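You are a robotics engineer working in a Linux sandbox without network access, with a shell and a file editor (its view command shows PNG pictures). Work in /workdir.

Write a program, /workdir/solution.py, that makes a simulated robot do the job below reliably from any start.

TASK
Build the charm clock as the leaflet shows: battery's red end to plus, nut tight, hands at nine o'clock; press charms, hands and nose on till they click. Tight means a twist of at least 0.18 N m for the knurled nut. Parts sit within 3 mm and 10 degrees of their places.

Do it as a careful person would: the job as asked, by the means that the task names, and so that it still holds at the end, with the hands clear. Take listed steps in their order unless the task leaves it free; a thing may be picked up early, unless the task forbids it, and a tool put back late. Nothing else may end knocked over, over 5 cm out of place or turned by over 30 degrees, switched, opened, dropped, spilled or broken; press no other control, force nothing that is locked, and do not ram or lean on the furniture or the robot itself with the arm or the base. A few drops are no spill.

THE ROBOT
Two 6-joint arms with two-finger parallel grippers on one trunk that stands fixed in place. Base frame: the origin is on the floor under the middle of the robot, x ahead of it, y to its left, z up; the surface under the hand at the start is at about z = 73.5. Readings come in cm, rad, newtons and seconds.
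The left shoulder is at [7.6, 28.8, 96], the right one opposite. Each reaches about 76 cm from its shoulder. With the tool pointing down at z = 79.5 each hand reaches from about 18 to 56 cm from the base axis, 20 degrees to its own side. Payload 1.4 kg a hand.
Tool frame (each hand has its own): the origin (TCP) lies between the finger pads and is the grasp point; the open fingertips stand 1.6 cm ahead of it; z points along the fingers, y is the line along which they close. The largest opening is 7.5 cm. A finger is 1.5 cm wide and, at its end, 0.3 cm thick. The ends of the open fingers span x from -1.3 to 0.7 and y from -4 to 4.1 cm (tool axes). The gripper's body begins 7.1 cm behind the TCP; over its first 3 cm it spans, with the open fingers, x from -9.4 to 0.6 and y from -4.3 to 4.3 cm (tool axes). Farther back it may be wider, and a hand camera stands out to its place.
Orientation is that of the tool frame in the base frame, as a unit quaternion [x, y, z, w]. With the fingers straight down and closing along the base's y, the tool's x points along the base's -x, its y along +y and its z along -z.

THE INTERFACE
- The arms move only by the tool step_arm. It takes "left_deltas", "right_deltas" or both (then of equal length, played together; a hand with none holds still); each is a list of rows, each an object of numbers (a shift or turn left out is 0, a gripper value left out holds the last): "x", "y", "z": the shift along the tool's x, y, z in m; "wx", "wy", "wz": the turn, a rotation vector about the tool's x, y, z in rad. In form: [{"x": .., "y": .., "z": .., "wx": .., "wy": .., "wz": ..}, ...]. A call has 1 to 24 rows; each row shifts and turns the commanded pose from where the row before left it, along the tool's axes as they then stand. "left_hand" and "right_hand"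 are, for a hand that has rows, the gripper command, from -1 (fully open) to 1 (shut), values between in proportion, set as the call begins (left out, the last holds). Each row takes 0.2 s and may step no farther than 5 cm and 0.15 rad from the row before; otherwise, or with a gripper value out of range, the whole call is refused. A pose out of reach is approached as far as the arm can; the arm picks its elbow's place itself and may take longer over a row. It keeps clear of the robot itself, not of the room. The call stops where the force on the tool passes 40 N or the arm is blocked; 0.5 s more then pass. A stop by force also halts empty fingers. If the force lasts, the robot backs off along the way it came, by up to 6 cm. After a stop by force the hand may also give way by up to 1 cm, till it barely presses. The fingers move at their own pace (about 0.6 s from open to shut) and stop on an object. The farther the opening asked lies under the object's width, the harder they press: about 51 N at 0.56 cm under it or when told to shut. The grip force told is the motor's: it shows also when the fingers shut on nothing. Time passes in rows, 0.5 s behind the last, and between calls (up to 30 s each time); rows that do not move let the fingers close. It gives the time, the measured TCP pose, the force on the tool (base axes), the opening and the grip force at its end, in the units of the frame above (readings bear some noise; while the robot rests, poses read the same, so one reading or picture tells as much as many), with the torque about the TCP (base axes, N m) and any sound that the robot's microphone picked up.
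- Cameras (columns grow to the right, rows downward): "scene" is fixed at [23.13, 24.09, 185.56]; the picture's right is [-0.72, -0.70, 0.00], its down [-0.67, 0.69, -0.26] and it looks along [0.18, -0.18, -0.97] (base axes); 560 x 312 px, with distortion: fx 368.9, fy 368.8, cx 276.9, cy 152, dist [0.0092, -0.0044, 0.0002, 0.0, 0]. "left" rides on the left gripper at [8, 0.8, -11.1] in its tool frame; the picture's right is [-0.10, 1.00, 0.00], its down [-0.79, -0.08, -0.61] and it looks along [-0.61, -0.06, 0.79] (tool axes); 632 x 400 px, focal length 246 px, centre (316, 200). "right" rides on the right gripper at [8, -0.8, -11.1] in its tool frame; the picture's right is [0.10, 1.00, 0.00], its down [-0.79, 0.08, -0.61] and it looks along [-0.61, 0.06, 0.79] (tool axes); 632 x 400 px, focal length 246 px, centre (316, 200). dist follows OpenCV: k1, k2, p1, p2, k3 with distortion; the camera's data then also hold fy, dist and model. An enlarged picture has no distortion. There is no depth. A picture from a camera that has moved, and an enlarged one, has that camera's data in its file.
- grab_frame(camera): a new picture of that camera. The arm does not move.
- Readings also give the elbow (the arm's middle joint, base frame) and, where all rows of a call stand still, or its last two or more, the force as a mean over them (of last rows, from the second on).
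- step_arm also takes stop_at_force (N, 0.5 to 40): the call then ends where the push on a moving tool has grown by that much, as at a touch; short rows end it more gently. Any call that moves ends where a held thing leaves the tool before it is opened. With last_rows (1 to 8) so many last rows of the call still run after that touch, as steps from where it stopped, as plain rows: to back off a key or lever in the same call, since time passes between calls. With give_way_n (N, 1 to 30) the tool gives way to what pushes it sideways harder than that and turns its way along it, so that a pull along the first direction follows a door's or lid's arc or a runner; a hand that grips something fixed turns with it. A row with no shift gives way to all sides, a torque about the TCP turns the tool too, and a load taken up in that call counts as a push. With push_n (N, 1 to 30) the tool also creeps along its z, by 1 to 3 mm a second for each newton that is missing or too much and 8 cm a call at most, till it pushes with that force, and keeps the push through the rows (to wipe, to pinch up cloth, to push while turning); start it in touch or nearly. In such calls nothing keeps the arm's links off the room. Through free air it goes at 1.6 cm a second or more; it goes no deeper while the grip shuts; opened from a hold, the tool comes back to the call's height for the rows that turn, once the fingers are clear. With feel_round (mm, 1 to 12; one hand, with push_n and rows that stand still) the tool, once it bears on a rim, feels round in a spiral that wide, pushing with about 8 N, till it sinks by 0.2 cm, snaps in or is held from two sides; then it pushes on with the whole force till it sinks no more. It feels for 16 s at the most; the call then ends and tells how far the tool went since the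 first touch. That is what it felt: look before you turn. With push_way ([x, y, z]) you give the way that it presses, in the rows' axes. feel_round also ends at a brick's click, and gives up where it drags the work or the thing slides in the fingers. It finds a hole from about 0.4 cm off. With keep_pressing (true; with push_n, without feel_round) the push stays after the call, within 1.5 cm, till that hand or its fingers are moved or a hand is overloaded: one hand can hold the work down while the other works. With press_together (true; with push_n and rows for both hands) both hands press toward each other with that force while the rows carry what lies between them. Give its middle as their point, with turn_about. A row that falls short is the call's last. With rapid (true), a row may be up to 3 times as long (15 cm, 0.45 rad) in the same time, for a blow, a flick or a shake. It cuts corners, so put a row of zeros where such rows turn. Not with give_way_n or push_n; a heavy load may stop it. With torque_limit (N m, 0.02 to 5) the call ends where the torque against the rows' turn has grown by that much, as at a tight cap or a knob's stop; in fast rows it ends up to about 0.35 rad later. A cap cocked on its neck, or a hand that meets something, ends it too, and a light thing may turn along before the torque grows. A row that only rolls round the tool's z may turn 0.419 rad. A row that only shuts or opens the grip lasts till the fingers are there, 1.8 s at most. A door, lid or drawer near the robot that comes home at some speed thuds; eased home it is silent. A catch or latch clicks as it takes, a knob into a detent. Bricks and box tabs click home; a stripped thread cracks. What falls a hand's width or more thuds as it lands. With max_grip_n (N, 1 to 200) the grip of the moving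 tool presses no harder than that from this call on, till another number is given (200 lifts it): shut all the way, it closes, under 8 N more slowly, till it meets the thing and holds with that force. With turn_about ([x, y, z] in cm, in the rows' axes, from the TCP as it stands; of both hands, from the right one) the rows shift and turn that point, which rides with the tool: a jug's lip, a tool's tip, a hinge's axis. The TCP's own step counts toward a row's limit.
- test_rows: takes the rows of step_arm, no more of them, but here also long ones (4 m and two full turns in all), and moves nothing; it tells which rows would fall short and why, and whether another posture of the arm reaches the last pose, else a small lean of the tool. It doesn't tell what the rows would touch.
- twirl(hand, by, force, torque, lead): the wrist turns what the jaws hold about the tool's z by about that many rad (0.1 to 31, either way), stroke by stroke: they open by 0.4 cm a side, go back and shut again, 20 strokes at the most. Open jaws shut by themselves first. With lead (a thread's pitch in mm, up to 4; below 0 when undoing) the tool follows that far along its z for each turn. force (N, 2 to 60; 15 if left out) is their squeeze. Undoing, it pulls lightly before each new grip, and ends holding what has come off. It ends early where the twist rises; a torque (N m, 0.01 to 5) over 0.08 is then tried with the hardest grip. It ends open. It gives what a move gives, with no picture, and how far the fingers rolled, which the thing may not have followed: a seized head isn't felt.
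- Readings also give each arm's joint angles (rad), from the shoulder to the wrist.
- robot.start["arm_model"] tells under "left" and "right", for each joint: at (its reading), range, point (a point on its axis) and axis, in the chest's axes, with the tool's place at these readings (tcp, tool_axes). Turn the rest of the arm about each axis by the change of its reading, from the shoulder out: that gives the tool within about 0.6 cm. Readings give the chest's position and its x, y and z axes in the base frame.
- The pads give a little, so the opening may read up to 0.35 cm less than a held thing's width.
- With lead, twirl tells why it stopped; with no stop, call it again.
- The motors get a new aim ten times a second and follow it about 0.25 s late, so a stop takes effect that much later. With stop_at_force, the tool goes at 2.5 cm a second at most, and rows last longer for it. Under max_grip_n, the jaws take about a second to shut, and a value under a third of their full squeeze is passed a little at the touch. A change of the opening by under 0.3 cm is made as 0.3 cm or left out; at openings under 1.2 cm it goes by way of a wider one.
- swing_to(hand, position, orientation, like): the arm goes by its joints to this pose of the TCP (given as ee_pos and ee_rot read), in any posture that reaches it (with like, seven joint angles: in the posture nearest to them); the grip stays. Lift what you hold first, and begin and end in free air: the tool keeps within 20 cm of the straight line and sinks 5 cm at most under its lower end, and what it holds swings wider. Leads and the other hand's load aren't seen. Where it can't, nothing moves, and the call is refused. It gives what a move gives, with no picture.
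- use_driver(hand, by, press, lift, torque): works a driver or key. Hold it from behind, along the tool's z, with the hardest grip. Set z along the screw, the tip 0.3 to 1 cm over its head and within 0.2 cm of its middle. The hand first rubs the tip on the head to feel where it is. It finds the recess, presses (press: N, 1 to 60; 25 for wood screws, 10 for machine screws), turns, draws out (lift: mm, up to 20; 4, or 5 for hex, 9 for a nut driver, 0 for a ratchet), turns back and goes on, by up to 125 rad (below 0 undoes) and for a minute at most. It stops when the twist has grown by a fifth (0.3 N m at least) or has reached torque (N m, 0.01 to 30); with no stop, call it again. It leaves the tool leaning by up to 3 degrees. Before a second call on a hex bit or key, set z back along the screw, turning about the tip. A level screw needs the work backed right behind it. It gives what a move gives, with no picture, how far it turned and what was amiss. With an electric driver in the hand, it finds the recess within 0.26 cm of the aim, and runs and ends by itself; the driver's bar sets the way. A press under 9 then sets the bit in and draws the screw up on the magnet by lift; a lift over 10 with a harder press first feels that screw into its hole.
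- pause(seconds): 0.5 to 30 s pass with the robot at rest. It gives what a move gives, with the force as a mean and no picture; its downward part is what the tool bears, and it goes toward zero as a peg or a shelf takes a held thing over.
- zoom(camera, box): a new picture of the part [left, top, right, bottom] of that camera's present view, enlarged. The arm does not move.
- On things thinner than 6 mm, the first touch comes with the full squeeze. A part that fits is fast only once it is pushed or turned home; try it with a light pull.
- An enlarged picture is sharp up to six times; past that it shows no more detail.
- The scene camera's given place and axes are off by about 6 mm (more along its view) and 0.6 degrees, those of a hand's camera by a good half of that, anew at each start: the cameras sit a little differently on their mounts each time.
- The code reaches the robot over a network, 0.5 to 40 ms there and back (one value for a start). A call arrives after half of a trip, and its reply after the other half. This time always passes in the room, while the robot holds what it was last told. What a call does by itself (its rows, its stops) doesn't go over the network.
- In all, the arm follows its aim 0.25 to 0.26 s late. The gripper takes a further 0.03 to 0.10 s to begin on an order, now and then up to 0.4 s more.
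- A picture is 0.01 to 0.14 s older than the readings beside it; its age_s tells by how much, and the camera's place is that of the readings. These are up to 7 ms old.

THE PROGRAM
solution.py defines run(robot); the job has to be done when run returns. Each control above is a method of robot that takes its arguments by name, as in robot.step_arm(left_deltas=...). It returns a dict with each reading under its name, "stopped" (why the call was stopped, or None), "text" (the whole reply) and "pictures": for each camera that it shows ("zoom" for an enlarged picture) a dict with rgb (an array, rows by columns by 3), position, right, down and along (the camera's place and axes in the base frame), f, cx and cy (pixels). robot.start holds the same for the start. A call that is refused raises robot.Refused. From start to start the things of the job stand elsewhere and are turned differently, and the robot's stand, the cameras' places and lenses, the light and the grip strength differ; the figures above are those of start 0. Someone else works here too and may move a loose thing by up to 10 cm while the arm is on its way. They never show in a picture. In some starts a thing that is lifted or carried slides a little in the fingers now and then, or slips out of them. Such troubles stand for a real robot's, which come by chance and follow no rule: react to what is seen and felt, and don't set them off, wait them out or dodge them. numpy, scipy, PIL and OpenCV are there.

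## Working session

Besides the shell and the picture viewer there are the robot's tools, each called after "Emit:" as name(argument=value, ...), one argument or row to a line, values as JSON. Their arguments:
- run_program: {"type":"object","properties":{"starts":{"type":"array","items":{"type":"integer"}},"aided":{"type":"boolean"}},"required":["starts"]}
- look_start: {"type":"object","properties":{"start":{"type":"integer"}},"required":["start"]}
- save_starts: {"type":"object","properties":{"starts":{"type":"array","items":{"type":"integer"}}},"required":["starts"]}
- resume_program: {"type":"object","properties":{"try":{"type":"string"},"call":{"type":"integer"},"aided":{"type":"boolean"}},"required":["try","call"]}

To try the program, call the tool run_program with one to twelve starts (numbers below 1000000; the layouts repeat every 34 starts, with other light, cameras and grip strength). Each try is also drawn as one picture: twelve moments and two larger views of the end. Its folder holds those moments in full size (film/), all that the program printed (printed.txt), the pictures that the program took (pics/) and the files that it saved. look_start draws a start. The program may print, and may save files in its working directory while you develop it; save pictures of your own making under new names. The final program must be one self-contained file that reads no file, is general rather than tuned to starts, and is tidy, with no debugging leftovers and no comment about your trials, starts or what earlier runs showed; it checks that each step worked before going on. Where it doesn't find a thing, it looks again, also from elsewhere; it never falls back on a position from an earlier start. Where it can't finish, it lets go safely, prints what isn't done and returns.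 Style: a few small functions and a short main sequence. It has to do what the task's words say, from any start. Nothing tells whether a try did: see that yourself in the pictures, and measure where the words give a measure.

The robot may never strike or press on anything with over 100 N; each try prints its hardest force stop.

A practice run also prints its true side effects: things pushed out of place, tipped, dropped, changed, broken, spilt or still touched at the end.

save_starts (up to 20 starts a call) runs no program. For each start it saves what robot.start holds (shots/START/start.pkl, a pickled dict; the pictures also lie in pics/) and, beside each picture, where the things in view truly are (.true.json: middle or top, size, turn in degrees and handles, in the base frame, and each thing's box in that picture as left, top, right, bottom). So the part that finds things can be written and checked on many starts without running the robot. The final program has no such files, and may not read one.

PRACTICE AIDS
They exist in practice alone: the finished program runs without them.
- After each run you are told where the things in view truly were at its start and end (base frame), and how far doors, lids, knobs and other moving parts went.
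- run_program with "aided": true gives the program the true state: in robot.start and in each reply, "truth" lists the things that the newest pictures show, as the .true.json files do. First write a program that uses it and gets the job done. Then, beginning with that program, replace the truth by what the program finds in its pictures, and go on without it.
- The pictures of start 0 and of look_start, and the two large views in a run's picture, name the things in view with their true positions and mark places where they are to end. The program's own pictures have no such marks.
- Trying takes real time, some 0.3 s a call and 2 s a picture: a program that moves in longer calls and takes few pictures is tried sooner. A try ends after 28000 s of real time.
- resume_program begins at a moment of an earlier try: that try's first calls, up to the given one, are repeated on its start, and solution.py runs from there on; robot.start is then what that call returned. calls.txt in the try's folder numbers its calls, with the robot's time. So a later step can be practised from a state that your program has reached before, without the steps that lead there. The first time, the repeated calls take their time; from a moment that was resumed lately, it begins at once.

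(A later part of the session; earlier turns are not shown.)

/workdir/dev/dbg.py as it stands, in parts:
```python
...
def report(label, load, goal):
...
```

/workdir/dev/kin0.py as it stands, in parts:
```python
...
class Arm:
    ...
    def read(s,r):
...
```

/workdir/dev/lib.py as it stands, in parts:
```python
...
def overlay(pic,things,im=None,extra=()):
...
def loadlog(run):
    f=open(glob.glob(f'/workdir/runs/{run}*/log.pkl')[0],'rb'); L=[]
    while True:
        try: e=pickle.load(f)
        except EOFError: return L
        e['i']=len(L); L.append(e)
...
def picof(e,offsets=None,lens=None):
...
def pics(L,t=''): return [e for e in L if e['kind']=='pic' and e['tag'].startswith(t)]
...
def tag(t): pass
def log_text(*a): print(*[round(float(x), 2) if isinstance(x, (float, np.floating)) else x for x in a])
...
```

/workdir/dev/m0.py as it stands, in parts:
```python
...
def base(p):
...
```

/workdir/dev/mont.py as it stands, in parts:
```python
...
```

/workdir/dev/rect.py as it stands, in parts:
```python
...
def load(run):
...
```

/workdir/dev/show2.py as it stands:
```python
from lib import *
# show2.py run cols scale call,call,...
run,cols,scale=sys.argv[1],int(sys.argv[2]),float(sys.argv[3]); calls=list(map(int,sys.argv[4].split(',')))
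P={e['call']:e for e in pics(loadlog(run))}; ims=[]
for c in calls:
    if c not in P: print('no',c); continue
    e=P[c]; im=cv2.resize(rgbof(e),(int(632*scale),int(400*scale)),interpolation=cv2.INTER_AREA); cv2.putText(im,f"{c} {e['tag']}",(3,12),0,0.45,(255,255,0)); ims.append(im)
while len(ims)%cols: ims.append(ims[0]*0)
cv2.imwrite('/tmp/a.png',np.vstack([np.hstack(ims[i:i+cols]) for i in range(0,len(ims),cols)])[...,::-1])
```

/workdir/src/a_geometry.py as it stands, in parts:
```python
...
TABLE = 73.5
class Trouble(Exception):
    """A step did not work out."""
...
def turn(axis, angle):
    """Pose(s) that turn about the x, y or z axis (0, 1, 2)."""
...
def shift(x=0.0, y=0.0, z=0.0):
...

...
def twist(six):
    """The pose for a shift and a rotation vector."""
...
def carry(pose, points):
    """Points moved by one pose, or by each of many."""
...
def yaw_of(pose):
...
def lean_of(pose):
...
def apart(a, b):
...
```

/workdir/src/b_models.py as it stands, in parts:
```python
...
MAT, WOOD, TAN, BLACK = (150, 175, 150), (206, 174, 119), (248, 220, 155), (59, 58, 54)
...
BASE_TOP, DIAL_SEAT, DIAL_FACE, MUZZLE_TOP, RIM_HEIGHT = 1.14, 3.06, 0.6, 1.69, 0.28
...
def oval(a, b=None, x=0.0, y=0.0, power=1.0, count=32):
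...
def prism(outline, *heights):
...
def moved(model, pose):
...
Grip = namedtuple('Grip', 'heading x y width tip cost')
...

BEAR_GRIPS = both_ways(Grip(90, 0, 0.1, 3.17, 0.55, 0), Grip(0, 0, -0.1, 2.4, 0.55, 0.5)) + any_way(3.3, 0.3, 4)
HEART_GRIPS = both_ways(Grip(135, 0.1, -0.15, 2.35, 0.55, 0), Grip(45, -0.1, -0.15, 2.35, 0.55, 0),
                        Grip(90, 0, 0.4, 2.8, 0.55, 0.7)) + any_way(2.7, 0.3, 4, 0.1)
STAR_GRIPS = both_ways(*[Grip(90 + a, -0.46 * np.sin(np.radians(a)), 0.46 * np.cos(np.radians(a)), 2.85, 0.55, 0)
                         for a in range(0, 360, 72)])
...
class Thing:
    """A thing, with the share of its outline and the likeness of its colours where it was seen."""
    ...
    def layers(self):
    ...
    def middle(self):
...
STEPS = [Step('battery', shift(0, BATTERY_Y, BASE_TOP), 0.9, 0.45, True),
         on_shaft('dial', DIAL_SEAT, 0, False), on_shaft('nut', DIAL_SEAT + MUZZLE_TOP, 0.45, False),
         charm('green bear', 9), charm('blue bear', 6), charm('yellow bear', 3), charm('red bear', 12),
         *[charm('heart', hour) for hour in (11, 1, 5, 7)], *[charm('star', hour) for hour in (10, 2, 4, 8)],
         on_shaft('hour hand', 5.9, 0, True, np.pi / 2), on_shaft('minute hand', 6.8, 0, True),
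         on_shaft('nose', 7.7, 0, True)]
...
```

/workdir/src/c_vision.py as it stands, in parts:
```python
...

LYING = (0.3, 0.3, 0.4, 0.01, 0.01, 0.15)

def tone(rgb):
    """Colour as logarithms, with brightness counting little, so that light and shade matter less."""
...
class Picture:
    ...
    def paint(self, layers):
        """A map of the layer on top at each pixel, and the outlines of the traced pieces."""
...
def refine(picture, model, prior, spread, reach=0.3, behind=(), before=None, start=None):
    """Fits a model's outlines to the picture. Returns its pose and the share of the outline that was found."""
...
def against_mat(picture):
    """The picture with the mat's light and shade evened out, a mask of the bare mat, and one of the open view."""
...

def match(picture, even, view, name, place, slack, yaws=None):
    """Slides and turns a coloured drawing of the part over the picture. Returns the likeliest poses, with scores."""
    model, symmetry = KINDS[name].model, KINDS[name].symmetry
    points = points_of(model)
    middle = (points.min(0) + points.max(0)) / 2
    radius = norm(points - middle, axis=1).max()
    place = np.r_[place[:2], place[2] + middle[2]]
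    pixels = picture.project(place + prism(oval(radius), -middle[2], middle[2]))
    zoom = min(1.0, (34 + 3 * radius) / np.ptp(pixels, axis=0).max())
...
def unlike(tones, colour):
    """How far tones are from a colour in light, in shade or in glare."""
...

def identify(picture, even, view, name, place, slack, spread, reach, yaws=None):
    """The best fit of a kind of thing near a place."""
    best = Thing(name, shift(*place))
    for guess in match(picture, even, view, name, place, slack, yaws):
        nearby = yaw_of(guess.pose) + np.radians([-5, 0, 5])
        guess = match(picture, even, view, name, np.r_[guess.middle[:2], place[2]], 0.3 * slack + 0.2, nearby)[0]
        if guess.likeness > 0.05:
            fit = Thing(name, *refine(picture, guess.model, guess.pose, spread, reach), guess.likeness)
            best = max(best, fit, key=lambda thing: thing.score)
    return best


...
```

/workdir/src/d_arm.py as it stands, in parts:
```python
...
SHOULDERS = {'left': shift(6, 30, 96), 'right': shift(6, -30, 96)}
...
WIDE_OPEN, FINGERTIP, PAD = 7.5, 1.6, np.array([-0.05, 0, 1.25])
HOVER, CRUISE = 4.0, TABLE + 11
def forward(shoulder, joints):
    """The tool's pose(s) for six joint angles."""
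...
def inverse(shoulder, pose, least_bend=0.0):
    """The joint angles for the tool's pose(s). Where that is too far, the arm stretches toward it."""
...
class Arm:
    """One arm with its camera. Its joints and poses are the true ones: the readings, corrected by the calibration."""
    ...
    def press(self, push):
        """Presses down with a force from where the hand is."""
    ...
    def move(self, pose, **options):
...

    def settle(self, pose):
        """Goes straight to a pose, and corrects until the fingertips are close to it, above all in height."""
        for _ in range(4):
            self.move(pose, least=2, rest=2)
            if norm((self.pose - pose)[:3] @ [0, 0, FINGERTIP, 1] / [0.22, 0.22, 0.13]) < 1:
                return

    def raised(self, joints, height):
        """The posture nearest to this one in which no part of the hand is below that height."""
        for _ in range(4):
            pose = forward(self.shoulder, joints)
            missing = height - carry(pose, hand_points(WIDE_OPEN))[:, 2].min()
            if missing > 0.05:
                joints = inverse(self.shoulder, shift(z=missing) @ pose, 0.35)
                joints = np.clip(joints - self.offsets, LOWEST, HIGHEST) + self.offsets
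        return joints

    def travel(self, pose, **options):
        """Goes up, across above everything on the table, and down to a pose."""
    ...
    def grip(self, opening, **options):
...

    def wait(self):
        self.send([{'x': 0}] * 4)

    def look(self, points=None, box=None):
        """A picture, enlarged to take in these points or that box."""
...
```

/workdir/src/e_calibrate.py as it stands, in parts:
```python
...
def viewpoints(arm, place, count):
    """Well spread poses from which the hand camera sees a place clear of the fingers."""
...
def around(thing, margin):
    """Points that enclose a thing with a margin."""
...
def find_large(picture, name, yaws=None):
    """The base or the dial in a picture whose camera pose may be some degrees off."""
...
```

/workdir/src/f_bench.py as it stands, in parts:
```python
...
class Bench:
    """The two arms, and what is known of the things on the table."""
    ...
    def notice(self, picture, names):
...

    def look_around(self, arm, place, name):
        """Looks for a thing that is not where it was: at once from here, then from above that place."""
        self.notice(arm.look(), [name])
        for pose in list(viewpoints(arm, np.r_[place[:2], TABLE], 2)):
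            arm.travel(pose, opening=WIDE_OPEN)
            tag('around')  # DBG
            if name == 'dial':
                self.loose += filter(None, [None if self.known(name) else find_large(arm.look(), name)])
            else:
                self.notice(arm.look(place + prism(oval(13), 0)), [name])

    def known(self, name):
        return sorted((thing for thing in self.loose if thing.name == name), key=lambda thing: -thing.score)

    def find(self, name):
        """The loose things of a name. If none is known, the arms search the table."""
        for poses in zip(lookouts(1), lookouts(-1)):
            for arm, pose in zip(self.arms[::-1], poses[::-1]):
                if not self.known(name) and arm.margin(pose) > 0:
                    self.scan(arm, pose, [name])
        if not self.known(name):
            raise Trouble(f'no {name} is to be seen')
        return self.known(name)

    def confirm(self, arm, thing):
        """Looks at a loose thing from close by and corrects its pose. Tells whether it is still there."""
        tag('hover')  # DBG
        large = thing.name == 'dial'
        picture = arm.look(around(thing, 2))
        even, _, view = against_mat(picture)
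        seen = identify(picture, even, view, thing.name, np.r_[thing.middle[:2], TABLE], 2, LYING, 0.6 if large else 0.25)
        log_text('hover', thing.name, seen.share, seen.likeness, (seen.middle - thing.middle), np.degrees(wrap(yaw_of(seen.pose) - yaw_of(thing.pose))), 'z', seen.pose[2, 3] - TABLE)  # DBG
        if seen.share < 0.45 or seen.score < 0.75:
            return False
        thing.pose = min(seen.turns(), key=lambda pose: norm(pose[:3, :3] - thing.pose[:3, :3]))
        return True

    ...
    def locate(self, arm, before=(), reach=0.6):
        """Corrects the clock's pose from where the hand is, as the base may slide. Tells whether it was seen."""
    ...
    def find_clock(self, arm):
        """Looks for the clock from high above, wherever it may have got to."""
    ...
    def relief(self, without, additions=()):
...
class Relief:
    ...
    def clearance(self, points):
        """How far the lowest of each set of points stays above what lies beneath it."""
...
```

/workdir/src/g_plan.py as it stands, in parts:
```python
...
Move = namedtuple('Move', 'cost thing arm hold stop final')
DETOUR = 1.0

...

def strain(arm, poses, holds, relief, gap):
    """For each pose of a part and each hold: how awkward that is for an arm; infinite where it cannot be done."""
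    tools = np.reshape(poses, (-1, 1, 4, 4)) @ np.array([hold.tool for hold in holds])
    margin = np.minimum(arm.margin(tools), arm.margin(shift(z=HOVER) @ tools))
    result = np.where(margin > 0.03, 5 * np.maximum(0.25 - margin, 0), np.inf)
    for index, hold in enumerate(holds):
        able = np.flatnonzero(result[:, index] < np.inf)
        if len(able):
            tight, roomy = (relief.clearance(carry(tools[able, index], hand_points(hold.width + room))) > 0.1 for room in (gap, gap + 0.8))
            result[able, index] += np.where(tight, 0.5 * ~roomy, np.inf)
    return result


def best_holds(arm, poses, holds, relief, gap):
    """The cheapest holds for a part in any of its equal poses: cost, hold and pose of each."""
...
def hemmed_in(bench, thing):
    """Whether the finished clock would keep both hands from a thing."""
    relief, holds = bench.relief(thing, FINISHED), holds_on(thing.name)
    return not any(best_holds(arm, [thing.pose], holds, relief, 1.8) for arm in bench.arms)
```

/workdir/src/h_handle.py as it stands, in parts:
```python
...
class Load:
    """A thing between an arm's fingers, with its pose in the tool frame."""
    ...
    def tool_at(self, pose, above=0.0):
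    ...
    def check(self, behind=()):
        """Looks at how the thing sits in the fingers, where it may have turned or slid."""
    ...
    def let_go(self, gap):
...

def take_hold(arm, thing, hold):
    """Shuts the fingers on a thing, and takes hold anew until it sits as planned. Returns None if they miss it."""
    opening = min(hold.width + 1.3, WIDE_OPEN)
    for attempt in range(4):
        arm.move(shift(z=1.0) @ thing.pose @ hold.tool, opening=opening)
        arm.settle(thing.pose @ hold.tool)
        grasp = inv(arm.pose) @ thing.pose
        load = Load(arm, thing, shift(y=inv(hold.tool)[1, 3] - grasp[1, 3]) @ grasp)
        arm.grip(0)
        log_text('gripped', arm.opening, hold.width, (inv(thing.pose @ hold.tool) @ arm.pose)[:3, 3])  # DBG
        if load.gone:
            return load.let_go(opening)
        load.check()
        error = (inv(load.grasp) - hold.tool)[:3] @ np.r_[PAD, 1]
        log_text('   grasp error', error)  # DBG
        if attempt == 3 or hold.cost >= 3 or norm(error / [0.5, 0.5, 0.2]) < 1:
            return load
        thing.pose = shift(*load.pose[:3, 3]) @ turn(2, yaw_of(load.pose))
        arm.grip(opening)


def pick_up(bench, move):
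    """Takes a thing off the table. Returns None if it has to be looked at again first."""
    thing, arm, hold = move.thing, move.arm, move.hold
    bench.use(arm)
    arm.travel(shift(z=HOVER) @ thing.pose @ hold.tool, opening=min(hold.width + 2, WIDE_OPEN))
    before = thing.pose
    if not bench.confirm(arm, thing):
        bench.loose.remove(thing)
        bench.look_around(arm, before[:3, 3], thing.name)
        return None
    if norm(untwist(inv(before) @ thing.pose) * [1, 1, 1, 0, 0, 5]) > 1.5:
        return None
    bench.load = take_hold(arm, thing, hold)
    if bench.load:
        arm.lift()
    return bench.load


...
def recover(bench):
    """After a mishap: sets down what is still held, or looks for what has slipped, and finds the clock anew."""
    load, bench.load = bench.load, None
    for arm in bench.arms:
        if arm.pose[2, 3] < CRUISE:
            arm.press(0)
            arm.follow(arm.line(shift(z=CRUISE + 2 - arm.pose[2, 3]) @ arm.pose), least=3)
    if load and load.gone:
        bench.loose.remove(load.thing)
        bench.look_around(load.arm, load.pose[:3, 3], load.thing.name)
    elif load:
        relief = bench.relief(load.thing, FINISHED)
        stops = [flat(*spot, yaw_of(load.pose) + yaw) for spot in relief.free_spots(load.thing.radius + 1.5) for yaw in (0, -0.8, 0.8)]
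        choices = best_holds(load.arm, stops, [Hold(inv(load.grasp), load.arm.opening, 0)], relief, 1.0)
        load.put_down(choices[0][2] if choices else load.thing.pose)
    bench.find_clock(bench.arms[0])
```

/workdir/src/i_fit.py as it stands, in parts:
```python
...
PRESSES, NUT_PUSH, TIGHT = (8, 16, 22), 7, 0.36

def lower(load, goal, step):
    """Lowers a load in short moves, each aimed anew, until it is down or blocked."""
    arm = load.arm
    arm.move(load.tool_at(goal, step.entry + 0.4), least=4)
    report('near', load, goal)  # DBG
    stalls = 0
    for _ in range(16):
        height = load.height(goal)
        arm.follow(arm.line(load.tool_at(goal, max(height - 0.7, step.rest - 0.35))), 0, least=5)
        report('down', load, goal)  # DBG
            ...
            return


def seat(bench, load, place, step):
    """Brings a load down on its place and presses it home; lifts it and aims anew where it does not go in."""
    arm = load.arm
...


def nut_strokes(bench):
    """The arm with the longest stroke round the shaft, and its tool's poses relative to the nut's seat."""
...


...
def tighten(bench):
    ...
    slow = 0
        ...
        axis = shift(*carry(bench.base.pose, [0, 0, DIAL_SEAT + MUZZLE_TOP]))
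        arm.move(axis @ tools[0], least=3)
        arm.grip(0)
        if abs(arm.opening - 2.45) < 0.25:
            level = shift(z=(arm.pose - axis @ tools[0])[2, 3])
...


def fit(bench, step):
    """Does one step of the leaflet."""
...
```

View /tmp/a.png

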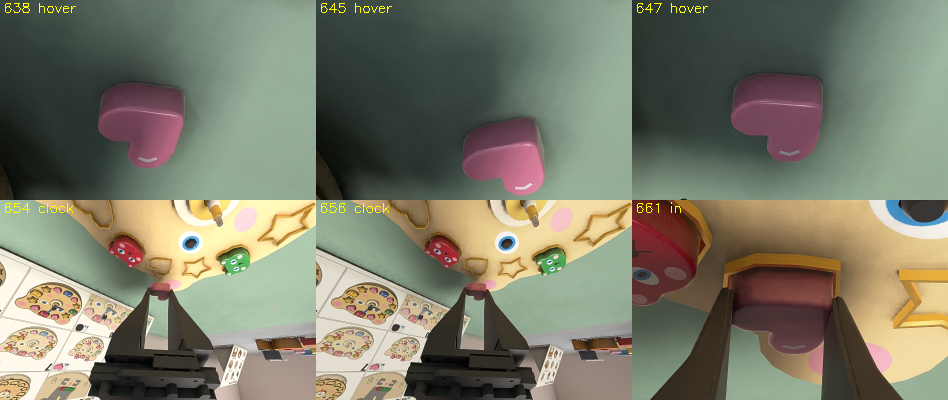

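```bash
cd /workdir/runs; awk '/STEP 17 /{f=1} f' 028_start3/text.txt | grep -v -E "down \[|near \[" | cut -c1-120 | head -44; echo; awk '/STEP 2 /{f=1} /STEP 3 /{f=0} f' 028_start17/text.txt | grep -v -E "down \[|near \[|>>" | cut -c1-110 | awk 'NR<14 || /nut grip/ || /True/ ||/screw [1-3]/' | awk 'NR<26 || NR%6==0' | head -50
```

```text
[1013] STEP 17 nose
[1013] route nose [ 60.17 -22.79] 0.82 right final pitch 24.0 width 1.74
[1016] hover nose 0.73 0.46 [-0.12  0.09  0.22] -9.11 z 0.16
[1019] gripped 1.62 1.74 [-0.03  0.06 -0.04]
[1020] held nose [0.77] [-0.1  -0.04 -0.09 -0.08  0.14  0.32] 1.62
[1020]    grasp error [0.   0.04 0.13]
[1023] clock 0.89 [-0.03 -0.02 -0.06 -0.07  0.21 -0.  ] z 0.03
[1024] held nose [0.86] [-0.02 -0.01  0.01 -0.18 -0.    0.89] 1.62
[1029]    touch [ 3.2  2.4  4.9  0.5 -1.   0.2] F [-1.0, -1.3, 7.9] 
[1031]    press 8 [ 3.1  2.6  3.5  0.5 -0.9  0.2] F [0.6, 0.6, 13.6] 
[1032]    press 16 [ 1.2  2.   0.8  0.2 -0.1  0.4] F [-1.3, -0.4, 18.8] 
[1033]    press 22 [-1.2  1.3 -2.8  0.1  0.3  0.5] F [-0.8, -0.8, 25.9] 
[1036] clock 0.87 [ 0.01 -0.03 -0.07 -0.04 -0.03  0.08] z -0.04
[1037] held nose [0.79] [ 0.05  0.01 -0.03 -0.11  0.11 -0.09] 1.62
[1041]    touch [ 1.6  0.7  6.   0.3 -0.5  0.2] F [0.6, -1.1, 5.9] 
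[1045] clock 0.87 [-0.02  0.01  0.02  0.05  0.03 -0.04] z -0.02
[1046] held nose [0.81] [ 0.   -0.01 -0.   -0.16  0.21 -0.23] 1.6
[1050]    touch [ 0.9  1.1  5.8  0.4 -0.6  0.3] F [0.4, -1.3, 5.9] 
[1054] clock 0.87 [-0.01 -0.05 -0.   -0.07 -0.07  0.14] z -0.02
[1055] held nose [0.85] [-0.02 -0.    0.01 -0.05  0.22 -0.34] 1.6
[1059]    touch [ 1.8  0.8  5.6  0.4 -0.8  0.1] F [-0.1, 1.1, 7.1] 
[1063] clock 0.86 [-0.    0.02 -0.02  0.    0.09 -0.01] z -0.05
[1064] held nose [0.72] [ 0.01  0.   -0.01 -0.13  0.06  0.56] 1.6
[1069]    touch [ 2.6  2.1  5.7  0.5 -0.8  0.1] F [0.0, -0.7, 7.4] 
[1073] clock 0.87 [-0.01  0.07  0.12  0.13  0.   -0.12] z 0.08
[1074] held nose [0.86] [ 0.   -0.    0.   -0.1   0.16  0.32] 1.6
[1079]    touch [ 2.1  1.   4.1  0.4 -0.8  0.1] F [-0.2, -0.5, 6.6] 
[1081]    press 8 [ 1.9  0.7  2.7  0.3 -0.7  0.2] F [-2.2, -1.3, 10.6] 
[1082]    press 16 [-0.1  0.  -0.   0.  -0.1  0.5] F [-0.5, -0.1, 19.0] 
[1083]    press 22 [-2.  -0.9 -3.9 -0.3  0.6  0.6] F [-1.3, -0.9, 24.8] 
[1085] TROUBLE the nose does not go on
[1089] held nose [0.83] [ 0.05  0.01 -0.04 -0.07  0.33 -0.08] 1.6
[1090] put [ 0.04 -0.   -0.03] [-0.5, -0.5, 1.0]
[1095] clock 0.92 [ 0.04  0.04 -0.07 -0.13 -0.18 -0.05] z 0.01
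[1095] route nose [30.04  2.  ] 0.02 left final pitch 0.0 width 1.74
[1097] hover nose 0.53 0.28 [0.16 0.08 0.02] -58.9 z 0.02
[1102] gripped 1.62 1.74 [-0.13  0.11 -0.07]
[1103] held nose [0.49, 0.5, 0.49, 0.5] [ 0.12 -0.02  0.1   0.    0.   -0.07] 1.62
[1103]    grasp error [-0.2   0.05 -0.05]
[1107] clock 0.84 [ 0.04  0.   -0.04  0.12 -0.   -0.05] z -0.03
[1108] held nose [0.82] [ 0.08 -0.03  0.14 -0.07  0.02  0.63] 1.62
[1115]    touch [ 0.9 -0.4  1.7 -0.  -0.2 -0. ] F [0.1, 1.4, 9.6] snap
[1120] clock 0.85 [ 0.   -0.03  0.09 -0.04 -0.01  0.01] z 0.06
[1121] truth [] [45.14  9.15 81.26] -92.26

[163] STEP 2 nut
[163] route nut [65.66  3.98] 1.76 left [46. 22.] pitch 36.0 width 2.5
[165] hover nut 0.61 0.26 [ 0.24 -0.19  0.01] -5.0 z -0.01
[171] gripped 0.0 2.5 [-1.39  0.2  -0.7 ]
[173] route nut [65.9   3.79] 1.93 left [46. 22.] pitch 36.0 width 2.5
[175] hover nut 0.07 0.21 [1.98 2.32 0.11] 9.63 z 0.1
[202] route nut [65.45  3.43] 1.74 left [46. 22.] pitch 36.0 width 2.5
[206] hover nut 0.09 0.16 [-0.16 -0.48  0.08] -0.11 z 0.03
[233] route nut [65.54  3.34] 1.8 left [46. 22.] pitch 36.0 width 2.5
[237] hover nut 0.12 0.2 [-1.27  3.51  0.07] 0.4 z 0.02
[264] route nut [65.51  3.52] 1.77 left [46. 22.] pitch 36.0 width 2.5
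[268] hover nut 0.37 0.18 [0.31 0.34 0.03] -0.57 z -0.02
[295] route nut [65.54  3.45] 1.81 left [46. 22.] pitch 36.0 width 2.5
[343] nut grip 2.39 [ 0.06 -0.06  0.72]
[356] nut grip 2.44 [ 0.1   0.12 -0.26]
[359] screw 3 0.02 [ 0.1   0.07 -0.24] 52.06 2.44 7.9 None
[360] screw 2 0.05 [ 0.01  0.1  -0.25] 48.56 2.44 7.3 None
[361] screw 1 0.02 [ 0.02  0.09 -0.23] 45.12 2.44 6.5 None
[363] screw 3 0.07 [ 0.23 -0.15 -0.13] -16.81 2.42 6.4 None
[364] screw 2 0.08 [ 0.18 -0.2  -0.22] -20.44 2.42 6.9 None
[365] screw 1 0.07 [ 0.15 -0.18 -0.16] -23.61 2.42 6.7 None
[375] nut grip 2.48 [ 0.02 -0.3   0.11]
[388] nut grip 2.48 [ 0.   -0.04 -0.06]
[401] nut grip 2.48 [-0.34 -0.03 -0.16]
[406] screw 3 0.01 [-0.21  0.25 -0.36] -109.66 2.46 6.8 None
[422] screw 2 0.13 [-0.25  0.07 -0.13] -30.49 2.37 7.0 None
[430] screw 2 0.03 [-0.34  0.16 -0.17] -58.68 2.37 7.0 None
[438] screw 2 0.04 [-0.25  0.25 -0.22] -85.27 2.37 7.3 None
[445] screw 1 0.08 [-0.23  0.22 -0.17] -113.01 2.37 4.8 None
[498] screw 2 0.06 [-0.23  0.67 -0.19] -65.63 2.35 6.1 None
[506] screw 3 0.28 [ 0.15  0.64 -0.23] -111.58 2.35 7.1 None
```

```bash
cd /workdir/dev; cat > u3.py <<'E'
from lib import *
rows=[]
for run in ('028_start0','028_start3','028_start17'):
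    L=[e for e in loadlog(run) if e['kind']=='step']; C={}; prev={}
    for e in L:
        s=e['side']; r=e['reply']; M=shift(*r[s+'_ee_pos']); M[:3,:3]=Rotation.from_quat(r[s+'_ee_rot']).as_matrix()
        q=inverse(SHOULDERS[s],M)
        if s in C:
            a0=inverse(SHOULDERS[s],C[s]); A=[a0]
            for row in e['rows']:
                C[s]=C[s]@twist(np.array([row.get(k,0)*m for k,m in zip(('x','y','z','wx','wy','wz'),(100,100,100,1,1,1))])); A.append(inverse(SHOULDERS[s],C[s]))
            if not r['stopped']: rows.append(dict(run=run,call=e['call'],s=s,q0=prev[s],q=q,A=np.array(A),F=r[s+'_contact_force'],n=len(e['rows']),text='allow' in r['text']))
        if s not in C or r['stopped'] or 'now the measured' in r['text']: C[s]=M.copy()
        prev[s]=q
pickle.dump(rows,open('/tmp/rows.pkl','wb'))
R=[r for r in rows if r['run']=='028_start17' and 676<=r['call']<=690 or r['run']=='028_start17' and 164<=r['call']<=171]
np.set_printoptions(precision=1)
for r in R: print(r['call'],r['n'],'dA',(r['A'][-1]-r['A'][0])[:5]*1000,'dq',(r['q']-r['q0'])[:5]*1000,'lag',(r['A'][-1]-r['q'])[:5]*1000)
E
python u3.py; python show2.py 028_start17 4 0.45 165,175,206,237,268
```

```text
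164 21 dA [  26.7  235.4 -180.1 -659.7  -65.9] dq [  20.8  199.1 -174.5 -658.1  -76.5] lag [ -2.4  39.3 -51.2  19.    5.2]
166 3 dA [ 18.5 105.9 -87.4 -15.4 -47.3] dq [ 18.2 106.5 -63.2 -31.2 -43.9] lag [ -2.2  38.7 -75.4  34.8   1.9]
167 4 dA [ -9.2  -1.6  51.9 -29.7  -7. ] dq [ -6.2  16.2  13.5 -31.4  -1.7] lag [ -5.2  20.9 -37.   36.5  -3.4]
168 4 dA [ -1.4 -25.   12.4  24.5  -5.2] dq [  0.4 -25.3  49.  -25.2  -0.7] lag [ -7.1  21.2 -73.7  86.2  -8. ]
169 4 dA [ -1.2  32.7 -59.5  34.2  -4.6] dq [  0.7  -8.8 -19.8  61.3 -11.1] lag [  -9.    62.7 -113.4   59.1   -1.5]
170 4 dA [ -1.1   5.4 -22.8 -32.9  23.9] dq [ -2.1  19.6 -38.6  -9.6  14.4] lag [ -7.9  48.6 -97.6  35.9   8. ]
171 3 dA [0. 0. 0. 0. 0.] dq [  0.3   4.9 -26.7   4.7  -1.4] lag [ -8.2  43.7 -70.8  31.2   9.4]
676 6 dA [  0.8 -75.5 -91.1 123.8  -0.4] dq [ -0.3 -30.6 -78.8 118.1  -5.8] lag [  4.  -43.1  -1.5  -8.    1.3]
679 17 dA [-433.1   57.8   77.2 -184.8   62.4] dq [-428.5    1.1   73.  -176.    45. ] lag [ -0.6  13.5   2.6 -16.7  18.6]
681 4 dA [-15.2  68.4  31.  -75.5   2.7] dq [-14.6  71.4  31.9 -73.    3.1] lag [ -1.2  10.5   1.7 -19.2  18.2]
682 4 dA [ 13.9  12.   11.  -28.8  -0.8] dq [  5.6  17.3  17.2 -35.3   1. ] lag [  7.2   5.2  -4.5 -12.7  16.3]
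683 4 dA [  3.6 -26.2 -15.1  17.1  -5.3] dq [ 1.8 -1.  -2.   4.9 -1.6] lag [  9.1 -20.  -17.6  -0.6  12.6]
684 4 dA [ 1.7 -7.  -4.4  0.8 -3.3] dq [ 5.2 -0.8 -2.3  5.6 -3.3] lag [  5.6 -26.2 -19.7  -5.4  12.6]
685 4 dA [-20.2  -5.9  -1.4 -13.5   7. ] dq [-10.7  -2.7 -16.7   1.8   2.7] lag [ -3.9 -29.5  -4.4 -20.6  17. ]
686 3 dA [0. 0. 0. 0. 0.] dq [ -1.8  -7.2   6.6 -12.7   0.6] lag [ -2.1 -22.3 -10.9  -7.9  16.4]
688 3 dA [0. 0. 0. 0. 0.] dq [-0.2 -1.5 -0.   4.3 -0.1] lag [ -1.9 -20.7 -10.9 -12.2  16.5]
689 2 dA [ -4.8  57.3 -78.   83.8 -16.2] dq [ -3.6  10.4 -45.4  56.5  -9.7] lag [ -3.1  26.3 -43.5  15.1   9.9]
690 4 dA [ -0.2  22.  -13.8 -29.7  13. ] dq [ -1.2  33.1 -23.6 -14.    2. ] lag [ -2.   15.2 -33.7  -0.5  20.9]
```

View /tmp/a.png

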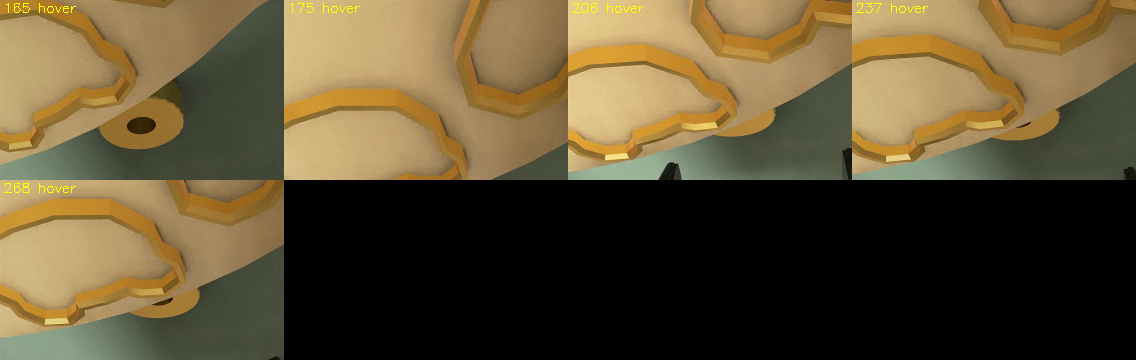

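```bash
cd /workdir/dev; cat > u4.py <<'E'
from lib import *
R=pickle.load(open('/tmp/rows.pkl','rb'))
np.set_printoptions(precision=1)
free=lambda r: abs(r['F'][2])<3 and norm(r['F'][:2])<3
def tip(s,q): return (forward(SHOULDERS[s],q)@np.r_[PAD,1])[:3]
Z=[r for r in R if abs(r['A'][-1]-r['A'][0]).max()<1e-6 and free(r)]
for lo,hi in((0.3,0.6),(0.6,0.75),(0.75,0.9),(0.9,1.2),(1.2,1.6),(1.6,3)):
    d=[norm(tip(r['s'],r['q'])-tip(r['s'],r['q0'])) for r in Z if lo<r['q'][2]<=hi]
    if d: print('creep',lo,hi,len(d),np.percentile(d,[50,75,90,100])*10)
# lag after moves that end with a clear direction
for j in range(6):
  for lo,hi in((0.3,0.7),(0.7,1.0),(1.0,1.5),(1.5,2.0),(2,3)):
    out=[]
    for sg in(1,-1):
        v=[]
        for r in R:
            if not free(r) or not lo<r['q'][2]<=hi: continue
            d=np.diff(r['A'][:,j]); d=d[abs(d)>1e-7]
            if len(d)==0: continue
            k=len(d)-1
            while k>0 and d[k-1]*d[-1]>0: k-=1
            if d[k:].sum()*sg>0.045: v.append((r['A'][-1][j]-r['q'][j])*1000)
        out.append((len(v),np.median(v) if v else 0,1.48*np.median(abs(v-np.median(v))) if v else 0))
    if 1<=j<=4 or lo==1.5: print('q',j+1,lo,hi,' +: n%d %.1f sd %.1f'%out[0],' -: n%d %.1f sd %.1f'%out[1],' half %.1f mid %.1f'%((out[0][1]-out[1][1])/2,(out[0][1]+out[1][1])/2))
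E
python u4.py
```

```text
creep 0.3 0.6 4 [2.4 5.  6.7 7.9]
creep 0.6 0.75 10 [1.2 1.6 2.2 7.5]
creep 0.75 0.9 39 [0.2 0.8 1.8 4.3]
creep 0.9 1.2 94 [ 1.2  3.5  6.4 15.9]
creep 1.2 1.6 67 [ 0.7  2.   3.6 11. ]
creep 1.6 3 59 [0.5 1.2 1.7 3.5]
q 1 1.5 2.0  +: n231 11.6 sd 13.0  -: n214 -7.8 sd 10.8  half 9.7 mid 1.9
q 2 0.3 0.7  +: n15 21.4 sd 33.4  -: n4 4.2 sd 23.2  half 8.6 mid 12.8
q 2 0.7 1.0  +: n41 8.5 sd 12.2  -: n48 -21.2 sd 16.3  half 14.8 mid -6.4
q 2 1.0 1.5  +: n265 1.2 sd 10.8  -: n103 -19.4 sd 14.4  half 10.3 mid -9.1
q 2 1.5 2.0  +: n176 0.7 sd 12.0  -: n329 -19.9 sd 11.6  half 10.3 mid -9.6
q 2 2 3  +: n58 11.1 sd 10.7  -: n31 -16.2 sd 10.2  half 13.7 mid -2.5
q 3 0.3 0.7  +: n6 -47.0 sd 19.1  -: n18 1.0 sd 44.6  half -24.0 mid -23.0
q 3 0.7 1.0  +: n57 10.7 sd 17.1  -: n62 4.0 sd 17.7  half 3.4 mid 7.4
q 3 1.0 1.5  +: n94 12.2 sd 14.6  -: n234 1.4 sd 15.0  half 5.4 mid 6.8
q 3 1.5 2.0  +: n348 14.8 sd 22.7  -: n138 -1.5 sd 9.0  half 8.2 mid 6.6
q 3 2 3  +: n43 10.8 sd 10.9  -: n15 -1.4 sd 9.6  half 6.1 mid 4.7
q 4 0.3 0.7  +: n9 1.1 sd 30.0  -: n8 16.4 sd 12.4  half -7.7 mid 8.8
q 4 0.7 1.0  +: n56 -2.7 sd 12.2  -: n70 -11.2 sd 12.6  half 4.2 mid -7.0
q 4 1.0 1.5  +: n229 -3.9 sd 15.3  -: n154 -11.1 sd 10.8  half 3.6 mid -7.5
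q 4 1.5 2.0  +: n210 0.2 sd 19.2  -: n290 -16.5 sd 25.1  half 8.4 mid -8.1
q 4 2 3  +: n26 -2.9 sd 12.8  -: n65 -16.4 sd 13.9  half 6.7 mid -9.6
q 5 0.3 0.7  +: n5 4.4 sd 2.6  -: n2 5.9 sd 6.3  half -0.7 mid 5.2
q 5 0.7 1.0  +: n23 7.8 sd 2.6  -: n11 -15.9 sd 5.4  half 11.8 mid -4.0
q 5 1.0 1.5  +: n81 15.3 sd 10.3  -: n39 -2.7 sd 8.3  half 9.0 mid 6.3
q 5 1.5 2.0  +: n91 3.8 sd 6.7  -: n128 -0.2 sd 10.2  half 2.0 mid 1.8
q 5 2 3  +: n6 7.1 sd 6.3  -: n8 -5.2 sd 10.0  half 6.2 mid 0.9
q 6 1.5 2.0  +: n203 15.8 sd 8.7  -: n243 -7.7 sd 10.1  half 11.8 mid 4.0
```

```bash
cd /workdir; cat > dev/ed.py <<'E'
def sub(path, a, b, n=1):
    path='/workdir/src/'+path if '/' not in path else path
    s=open(path).read(); assert s.count(a)>=1, (path,a); s=s.replace(a,b) if n==0 else s.replace(a,b,n); open(path,'w').write(s)
def between(path, a, b, new):
    path='/workdir/src/'+path if '/' not in path else path
    s=open(path).read(); i=s.index(a); j=s.index(b,i) if b else len(s); open(path,'w').write(s[:i]+new+s[j:])
E
cd dev; python - <<'E'
from ed import *
p='b_models.py'
sub(p,"0.55, 0), Grip(0, 0, -0.1, 2.4, 0.55, 0.5)","0.46, 0), Grip(0, 0, -0.1, 2.4, 0.46, 0.5)")
sub(p,"Grip(135, 0.1, -0.15, 2.35, 0.55, 0), Grip(45, -0.1, -0.15, 2.35, 0.55, 0)","Grip(135, 0.28, 0.04, 2.4, 0.46, 0), Grip(45, -0.28, 0.04, 2.4, 0.46, 0)")
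sub(p,"2.8, 0.55, 0.7)","2.8, 0.46, 0.7)"); sub(p,"2.85, 0.55, 0)","2.85, 0.46, 0)")

p='d_arm.py'
between(p,"    def settle(self","    def raised(",'''    def come_down(self, pose, **options):
        """Goes to a pose from just above it, so that friction holds the joints back in a known way."""
        self.move(shift(z=1.0) @ pose, least=3, **options)
        self.move(pose, least=4, rest=3)

    def miss(self, pose):
        """How far the finger pads are from where they would be at that pose."""
        return (self.pose - pose)[:3] @ np.r_[PAD, 1]

''')
sub(p,'''    def wait(self):''','''    def shut(self):
        """Shuts the fingers gently, so that nothing is flicked away, and then squeezes."""
        self.grip(0, max_grip_n=6)
        self.grip(0, max_grip_n=200)

    def wait(self):''')

p='c_vision.py'
sub(p,'''def match(picture''','''def erased(picture, even, layers):
    """The evened picture with bare mat wherever it shows what these layers lead one to expect."""
    labels, tones, result = picture.paint(layers)[0], tone(even), even.copy()
    for index in np.unique(labels[labels >= 0]):
        near = cv2.dilate((labels == index).astype(np.uint8), np.ones((7, 7), np.uint8)) > 0
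        near[near] = unlike(tones[near], layers[index].colour) < 0.3
        result[near] = MAT
    return result


def match(picture''')
sub(p,"def identify(picture, even, view, name, place, slack, spread, reach, yaws=None):","def identify(picture, even, view, name, place, slack, spread, reach, yaws=None, behind=()):")
sub(p,"guess.pose, spread, reach), guess.likeness)","guess.pose, spread, reach, behind), guess.likeness)")
sub(p,"LYING = (0.3, 0.3, 0.4, 0.01, 0.01, 0.15)","LYING, LEANING = (0.3, 0.3, 0.4, 0.01, 0.01, 0.15), (0.5, 0.5, 0.8, 0.15, 0.15, 0.15)")

p='f_bench.py'
between(p,"    def look_around(","    def known(",'''    def look_around(self, arm, place, name):
        """Looks for a thing that is not where it was: at once from here, then from above that place."""
        self.notice(arm.look(), [name])
        for pose in list(viewpoints(arm, np.r_[place[:2], TABLE], 2)):
            arm.travel(pose, opening=WIDE_OPEN)
            tag('around')  # DBG
            if name == 'dial':
                self.loose += filter(None, [None if self.known(name) else find_large(arm.look(), name)])
            else:
                self.notice(arm.look(place + prism(oval(13), 0)), [name])

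    def look_on_clock(self, arm, name):
        """Looks for a thing that may have fallen on the clock."""
        place = next(step.place for step in STEPS if step.name == name)
        level = DIAL_SEAT + DIAL_FACE if self.fitted[1:] else BASE_TOP
        places = np.vstack([prism(oval(7.5, count=9), level), [[0, 0, max(level, DIAL_SEAT)], place[:3, 3]]])
        for pose in list(viewpoints(arm, self.base.pose[:3, 3], 3)):
            arm.travel(pose, opening=WIDE_OPEN)
            self.locate(arm, reach=1.2)
            tag('onclock')  # DBG
            picture, clock = arm.look(around(self.base, 4)), moved(self.clock(), self.base.pose)
            even, _, view = against_mat(picture)
            even = erased(picture, even, clock)
            fits = [identify(picture, even, view, name, place, 3.5, LEANING, 0.3, behind=clock) for place in carry(self.base.pose, places)]
            fitted = [Thing(thing.name, self.base.pose @ thing.pose) for thing in self.fitted if thing.name == name]
            best = max(fits, key=lambda fit: fit.score * (not any(map(fit.overlaps, fitted + self.known(name)))))
            log_text('on clock', name, best.share, best.likeness, (inv(self.base.pose) @ best.pose)[:3, 3], np.degrees(lean_of(best.pose)))  # DBG
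            if best.share > 0.55 and best.score > 0.8:
                return self.loose.append(best)

''')
between(p,"        large = thing.name == 'dial'","        log_text('hover'",'''        picture, clock = arm.look(around(thing, 2)), moved(self.clock(), self.base.pose)
        even, _, view = against_mat(picture)
        place, reach = np.r_[thing.middle[:2], TABLE], 0.6 if thing.name == 'dial' else 0.25
        if self.bears(thing):
            place[2] = thing.pose[2, 3]
            seen = identify(picture, erased(picture, even, clock), view, thing.name, place, 2, LEANING, 2 * reach, behind=clock)
        else:
            seen = identify(picture, even, view, thing.name, place, 2, LYING, reach)
''')
sub(p,'''    def confirm(self''','''    def bears(self, thing):
        """Whether a loose thing lies on the clock."""
        return thing.pose[2, 3] > TABLE + 0.7 and apart(thing.pose, self.base.pose) < 11 + thing.radius

    def confirm(self''')

p='g_plan.py'
sub(p,"DETOUR = 1.0","DETOUR, HIDDEN = 1.0, 20")
sub(p,'''def strain(arm''','''def sight_lines(arm, tools):
    """Points between the camera, as it hovers over each of these poses, and the near side of what lies there."""
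    near, camera = carry(tools, [[1.3, -1, 1], [1.3, 1, 1]]), carry(tools, [arm.lens[:3, 3]]) + [0, 0, HOVER]
    return np.concatenate([near + share * (camera - near) for share in np.linspace(0.15, 0.9, 12)], axis=1)


def strain(arm''')
sub(p,'''            result[able, index] += np.where(tight, 0.5 * ~roomy, np.inf)
''','''            hidden = gap > 0.5 and relief.clearance(sight_lines(arm, tools[able, index])) < 0
            result[able, index] += np.where(tight, 0.5 * ~roomy + HIDDEN * hidden, np.inf)
''')
sub(p,'''    """Whether the finished clock would keep both hands from a thing."""''','''    """Whether the finished clock would keep both hands from a thing, or hide it from their cameras."""''')
sub(p,"    return not any(best_holds(arm, [thing.pose], holds, relief, 1.8) for arm in bench.arms)","    return all(cost > HIDDEN for arm in bench.arms for cost, _, _ in best_holds(arm, [thing.pose], holds, relief, 1.8))")

p='h_handle.py'
between(p,"def take_hold(","def pick_up(",'''def take_hold(bench, arm, thing, hold):
    """Brings the open fingers round a thing until a picture shows them well placed, and shuts them.

    Returns None if the thing is not held as planned.
    """
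    opening, aim = min(hold.width + 1.4, WIDE_OPEN), np.zeros(3)
    behind, spread = (moved(bench.clock(), bench.base.pose), LEANING) if bench.bears(thing) else ((), LYING)
    for attempt in range(8):
        arm.come_down(shift(*aim) @ thing.pose @ hold.tool, opening=opening)
        aim -= 0.5 * arm.miss(thing.pose @ hold.tool)
        tag('round')  # DBG
        pose, share = refine(arm.look(around(thing, 0.8)), thing.model, thing.pose, np.divide(spread, 2), 0.4, behind)
        log_text('   round', share, 'by reading', arm.miss(thing.pose @ hold.tool), 'seen', arm.miss(pose @ hold.tool))  # DBG
        if share > 0.35:
            thing.pose = pose
        if norm(arm.miss(thing.pose @ hold.tool) / [0.45, 0.45, 0.15 + 0.015 * attempt]) < 1:
            break
    grasp = inv(arm.pose) @ thing.pose
    load = Load(arm, thing, shift(y=inv(hold.tool)[1, 3] - grasp[1, 3]) @ grasp)
    arm.shut()
    log_text('gripped', arm.opening, hold.width, arm.miss(thing.pose @ hold.tool), arm.reply[arm.side + '_grip_force'])  # DBG
    if load.gone or hold.cost < 3 and abs(arm.opening + 0.1 - hold.width) > 0.45:
        return load.let_go(opening - arm.opening)
    load.check(behind)
    log_text('   grasp error', (inv(load.grasp) - hold.tool)[:3] @ np.r_[PAD, 1])  # DBG
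    return load


''')
sub(p,"take_hold(arm, thing, hold)\n    if bench","take_hold(bench, arm, thing, hold)\n    if bench")
between(p,"    if load and load.gone:","    elif load:",'''    if load and load.gone:
        name, place, count = load.thing.name, load.pose[:3, 3], len(bench.known(load.thing.name))
        bench.loose.remove(load.thing)
        bench.look_around(load.arm, place, name)
        if len(bench.known(name)) < count and name != 'dial':
            bench.look_on_clock(load.arm, name)
''')
sub(p,"    bench.find_clock(bench.arms[0])","    if not any(map(bench.bears, bench.known('dial'))):\n        bench.find_clock(bench.arms[0])")

p='i_fit.py'
between(p,"def seat(","def nut_strokes(",'''def press_home(arm):
    """Presses harder and harder until it clicks. Tells whether it did."""
    for push in PRESSES:
        if not arm.clicked:
            arm.press(push)
            log_text('   press', push, arm.reply[arm.side + '_contact_force'], arm.clicked)  # DBG
    return arm.clicked


def seat(bench, load, place, step):
    """Brings a load down on its place and presses it home. Where it does not go in, it is lifted and aimed anew.

    The dial hides the shaft from the camera, so its aim goes round the expected place instead.
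    """
    arm, blind, aim = load.arm, step.name == 'dial', np.zeros(2)
    arm.travel(load.tool_at(bench.base.pose @ place, step.entry + 1.5))
    for attempt in range(9):
        if not blind and not bench.locate(arm, load.layers):
            raise Trouble('the clock has moved')
        load.check(moved(bench.clock(), bench.base.pose))
        arm.clicked = False
        lower(load, shift(*aim) @ bench.base.pose @ place, step, bench)
        arm.press(3)
        report('touch', load, bench.base.pose @ place)  # DBG
        if not blind:
            bench.locate(arm, load.layers)
        miss = (load.pose - bench.base.pose @ place)[:3, 3]
        log_text('   MISS', step.name, arm.side, 'aim', aim * 10, 'miss', miss * 10, 'tool', miss @ (turn(2, yaw_of(arm.pose @ turn(1, np.pi))))[:3, :3] * 10)  # DBG
        tag('in'); arm.look(around(Thing(step.name, load.pose), 0.7))  # DBG
        seated = not load.gone and miss[2] < step.rest + 0.5 and (not step.clicks or press_home(arm))
        arm.press(0)
        if seated:
            return
        aim = oval(0.3, count=7)[3 * attempt % 7] * (attempt > 0) if blind else np.clip(aim - 0.6 * miss[:2], -0.4, 0.4)
        arm.move(load.tool_at(bench.base.pose @ place, max(step.entry, miss[2]) + 1.3), least=3, rest=3)
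    raise Trouble(f'the {step.name} does not go on')


''')
sub(p,"def lower(load, goal, step):","def lower(load, goal, step, bench=None):")
sub(p,"    stalls = 0\n","    if step.name != 'dial' and bench: keep = bench.base.pose; bench.locate(arm, load.layers); bench.base.pose = keep  # DBG\n    stalls = 0\n")
sub(p,'''        arm.move(axis @ tools[0], least=3)
        arm.grip(0)
''','''        for _ in range(3):
            arm.come_down(axis @ tools[0])
            if norm(arm.miss(axis @ tools[0]) / [0.5, 0.5, 0.3]) < 1:
                break
        arm.grip(0)
''')
E
cd /workdir; dev/mk.sh dev/x13.py && cd dev && python - <<'E'
from lib import *
import time
# offline: sight check on start 17 and on-clock search on start 1
class R: pass
def fake(run,call):
    S=pickle.load(open(f'../runs/{run}/state_{call}.pkl','rb'))
    th=lambda x: Thing(*x[1:]) if isinstance(x,tuple) else [th(y) for y in x] if isinstance(x,list) else x
    b=Bench.__new__(Bench); b.__dict__.update({k:th(v) for k,v in S['bench'].items()}); b.arms=[]
    for d in S['arms']:
        a=Arm.__new__(Arm); a.__dict__.update(d); b.arms.append(a)
    return b
for run,call in(('028_start17',83),('028_start0',88),('028_start3',83),('028_start1',79)):
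    b=fake(run,call); t=time.time(); print(run,[(t.name,t.pose[:2,3].round()) for t in b.loose if hemmed_in(b,t)],time.time()-t)
b=fake('028_start1',93); L=loadlog('028_start1')
for e in pics(L,'around')[:2]+pics(L,'clock')[1:3]:
    picture=picof(e); clock=moved(b.clock(),b.base.pose); t=time.time()
    even,_,view=against_mat(picture); even=erased(picture,even,clock)
    places=np.vstack([prism(oval(7.5,count=9),BASE_TOP),[[0,0,DIAL_SEAT],STEPS[0].place[:3,3]]])
    fits=[identify(picture,even,view,'battery',p,3.5,LEANING,0.3,behind=clock) for p in carry(b.base.pose,places)]
    print(e['call'],[round(f.score,2) for f in fits]); best=max(fits,key=lambda f:f.score); print(best.share,(inv(b.base.pose)@best.pose)[:3,3],time.time()-t)
cv2.imwrite('/tmp/a.png',np.hstack([overlay(picture,[best]),np.clip(even,0,255).astype(np.uint8)])[...,::-1])
E
```

```text
028_start17 [('nut', array([66.,  4.])), ('nose', array([70.,  4.]))] 3.9430699348449707
028_start0 [('battery', array([59.,  7.]))] 6.222092866897583
028_start3 [] 4.41294527053833
028_start1 [('nose', array([65.,  2.]))] 3.8098361492156982
909 [0.0, 0.0, 0.0, 0.0, 0.0, 0.0, 0.0, 0.0, 0.0, 0.0, 0.0]
0.0 [ 7.5  -0.    1.14] 1.653878927230835
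911 [0.0, 0.0, 0.0, 0.0, 0.0, 0.0, 0.0, 0.0, 0.0, 0.0, 0.0]
0.0 [ 7.5  -0.    1.14] 1.2629077434539795
131 [0.0, 0.0, 0.0, 0.0, 0.0, 0.0, 0.0, 0.91, 0.78, 0.0, 0.83]
0.5969666242599487 [ 5.16 -5.41  1.01] 1.6902861595153809
142 [0.0, 0.0, 0.0, 0.0, 0.0, 0.0, 0.0, 0.0, 0.0, 0.0, 0.0]
0.0 [ 7.5  -0.    1.14] 1.2688086032867432
```

View /tmp/a.png

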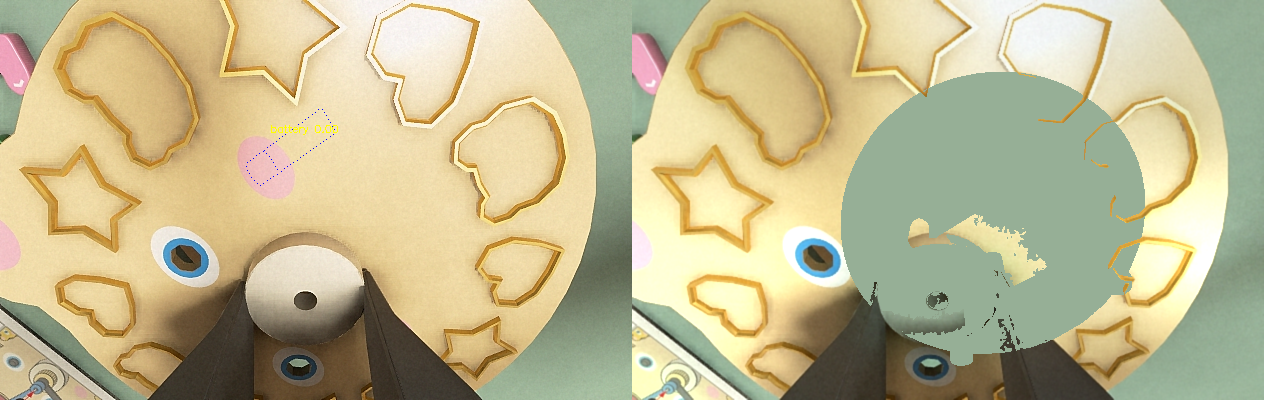

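```bash
cd /workdir/dev; sed -i "s|glob.glob(f'/workdir/runs/{run}\*/log.pkl')\[0\]|sorted(glob.glob(f'/workdir/runs/{run}*/log.pkl'),key=len)[0]|" lib.py; cat >> lib.py <<'E'
def fake(run,call):
    S=pickle.load(open(f'/workdir/runs/{run}/state_{call}.pkl','rb'))
    th=lambda x: Thing(*x[1:]) if isinstance(x,tuple) else [th(y) for y in x] if isinstance(x,list) else x
    b=Bench.__new__(Bench); b.__dict__.update({k:th(v) for k,v in S['bench'].items()}); b.arms=[]
    for d in S['arms']:
        a=Arm.__new__(Arm); a.__dict__.update(d); b.arms.append(a)
    return b
E
python - <<'E'
from lib import *
b=fake('028_start1',93); L=loadlog('028_start1')
for e in pics(L,'around')[:2]+pics(L,'clock')[1:3]:
    picture=picof(e); clock=moved(b.clock(),b.base.pose); t=time.time()
    even,_,view=against_mat(picture); even=erased(picture,even,clock)
    places=np.vstack([prism(oval(7.5,count=9),BASE_TOP),[[0,0,DIAL_SEAT],STEPS[0].place[:3,3]]])
    fits=[identify(picture,even,view,'battery',p,3.5,LEANING,0.3,behind=clock) for p in carry(b.base.pose,places)]
    print(e['call'],[round(f.score,2) for f in fits]); best=max(fits,key=lambda f:f.score); print(best.share,(inv(b.base.pose)@best.pose)[:3,3],time.time()-t)
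cv2.imwrite('/tmp/a.png',np.hstack([overlay(picture,[best]),np.clip(even,0,255).astype(np.uint8)])[...,::-1])
E
```

```text
124 [0.0, 0.0, 0.0, 0.0, 0.0, 0.0, 1.1, 1.16, 1.21, 0.0, 1.19]
0.8333114981651306 [ 0.33 -5.41  1.09] 0.9572772979736328
126 [0.0, 0.0, 0.0, 0.0, 0.0, 0.0, 1.29, 1.34, 1.25, 0.0, 1.3]
0.920985996723175 [-0.51 -5.5   1.11] 0.908219575881958
128 [0.0, 0.0, 0.0, 0.0, 0.0, 0.0, 1.06, 1.05, 1.03, 0.0, 1.08]
0.8050944805145264 [ 0.1  -5.54  1.1 ] 0.9677622318267822
178 [0.0, 0.0, 0.0, 0.0, 0.0, 0.0, 1.08, 1.07, 1.07, 0.0, 1.02]
0.8026583194732666 [ 0.05 -5.51  1.01] 0.9407565593719482
```

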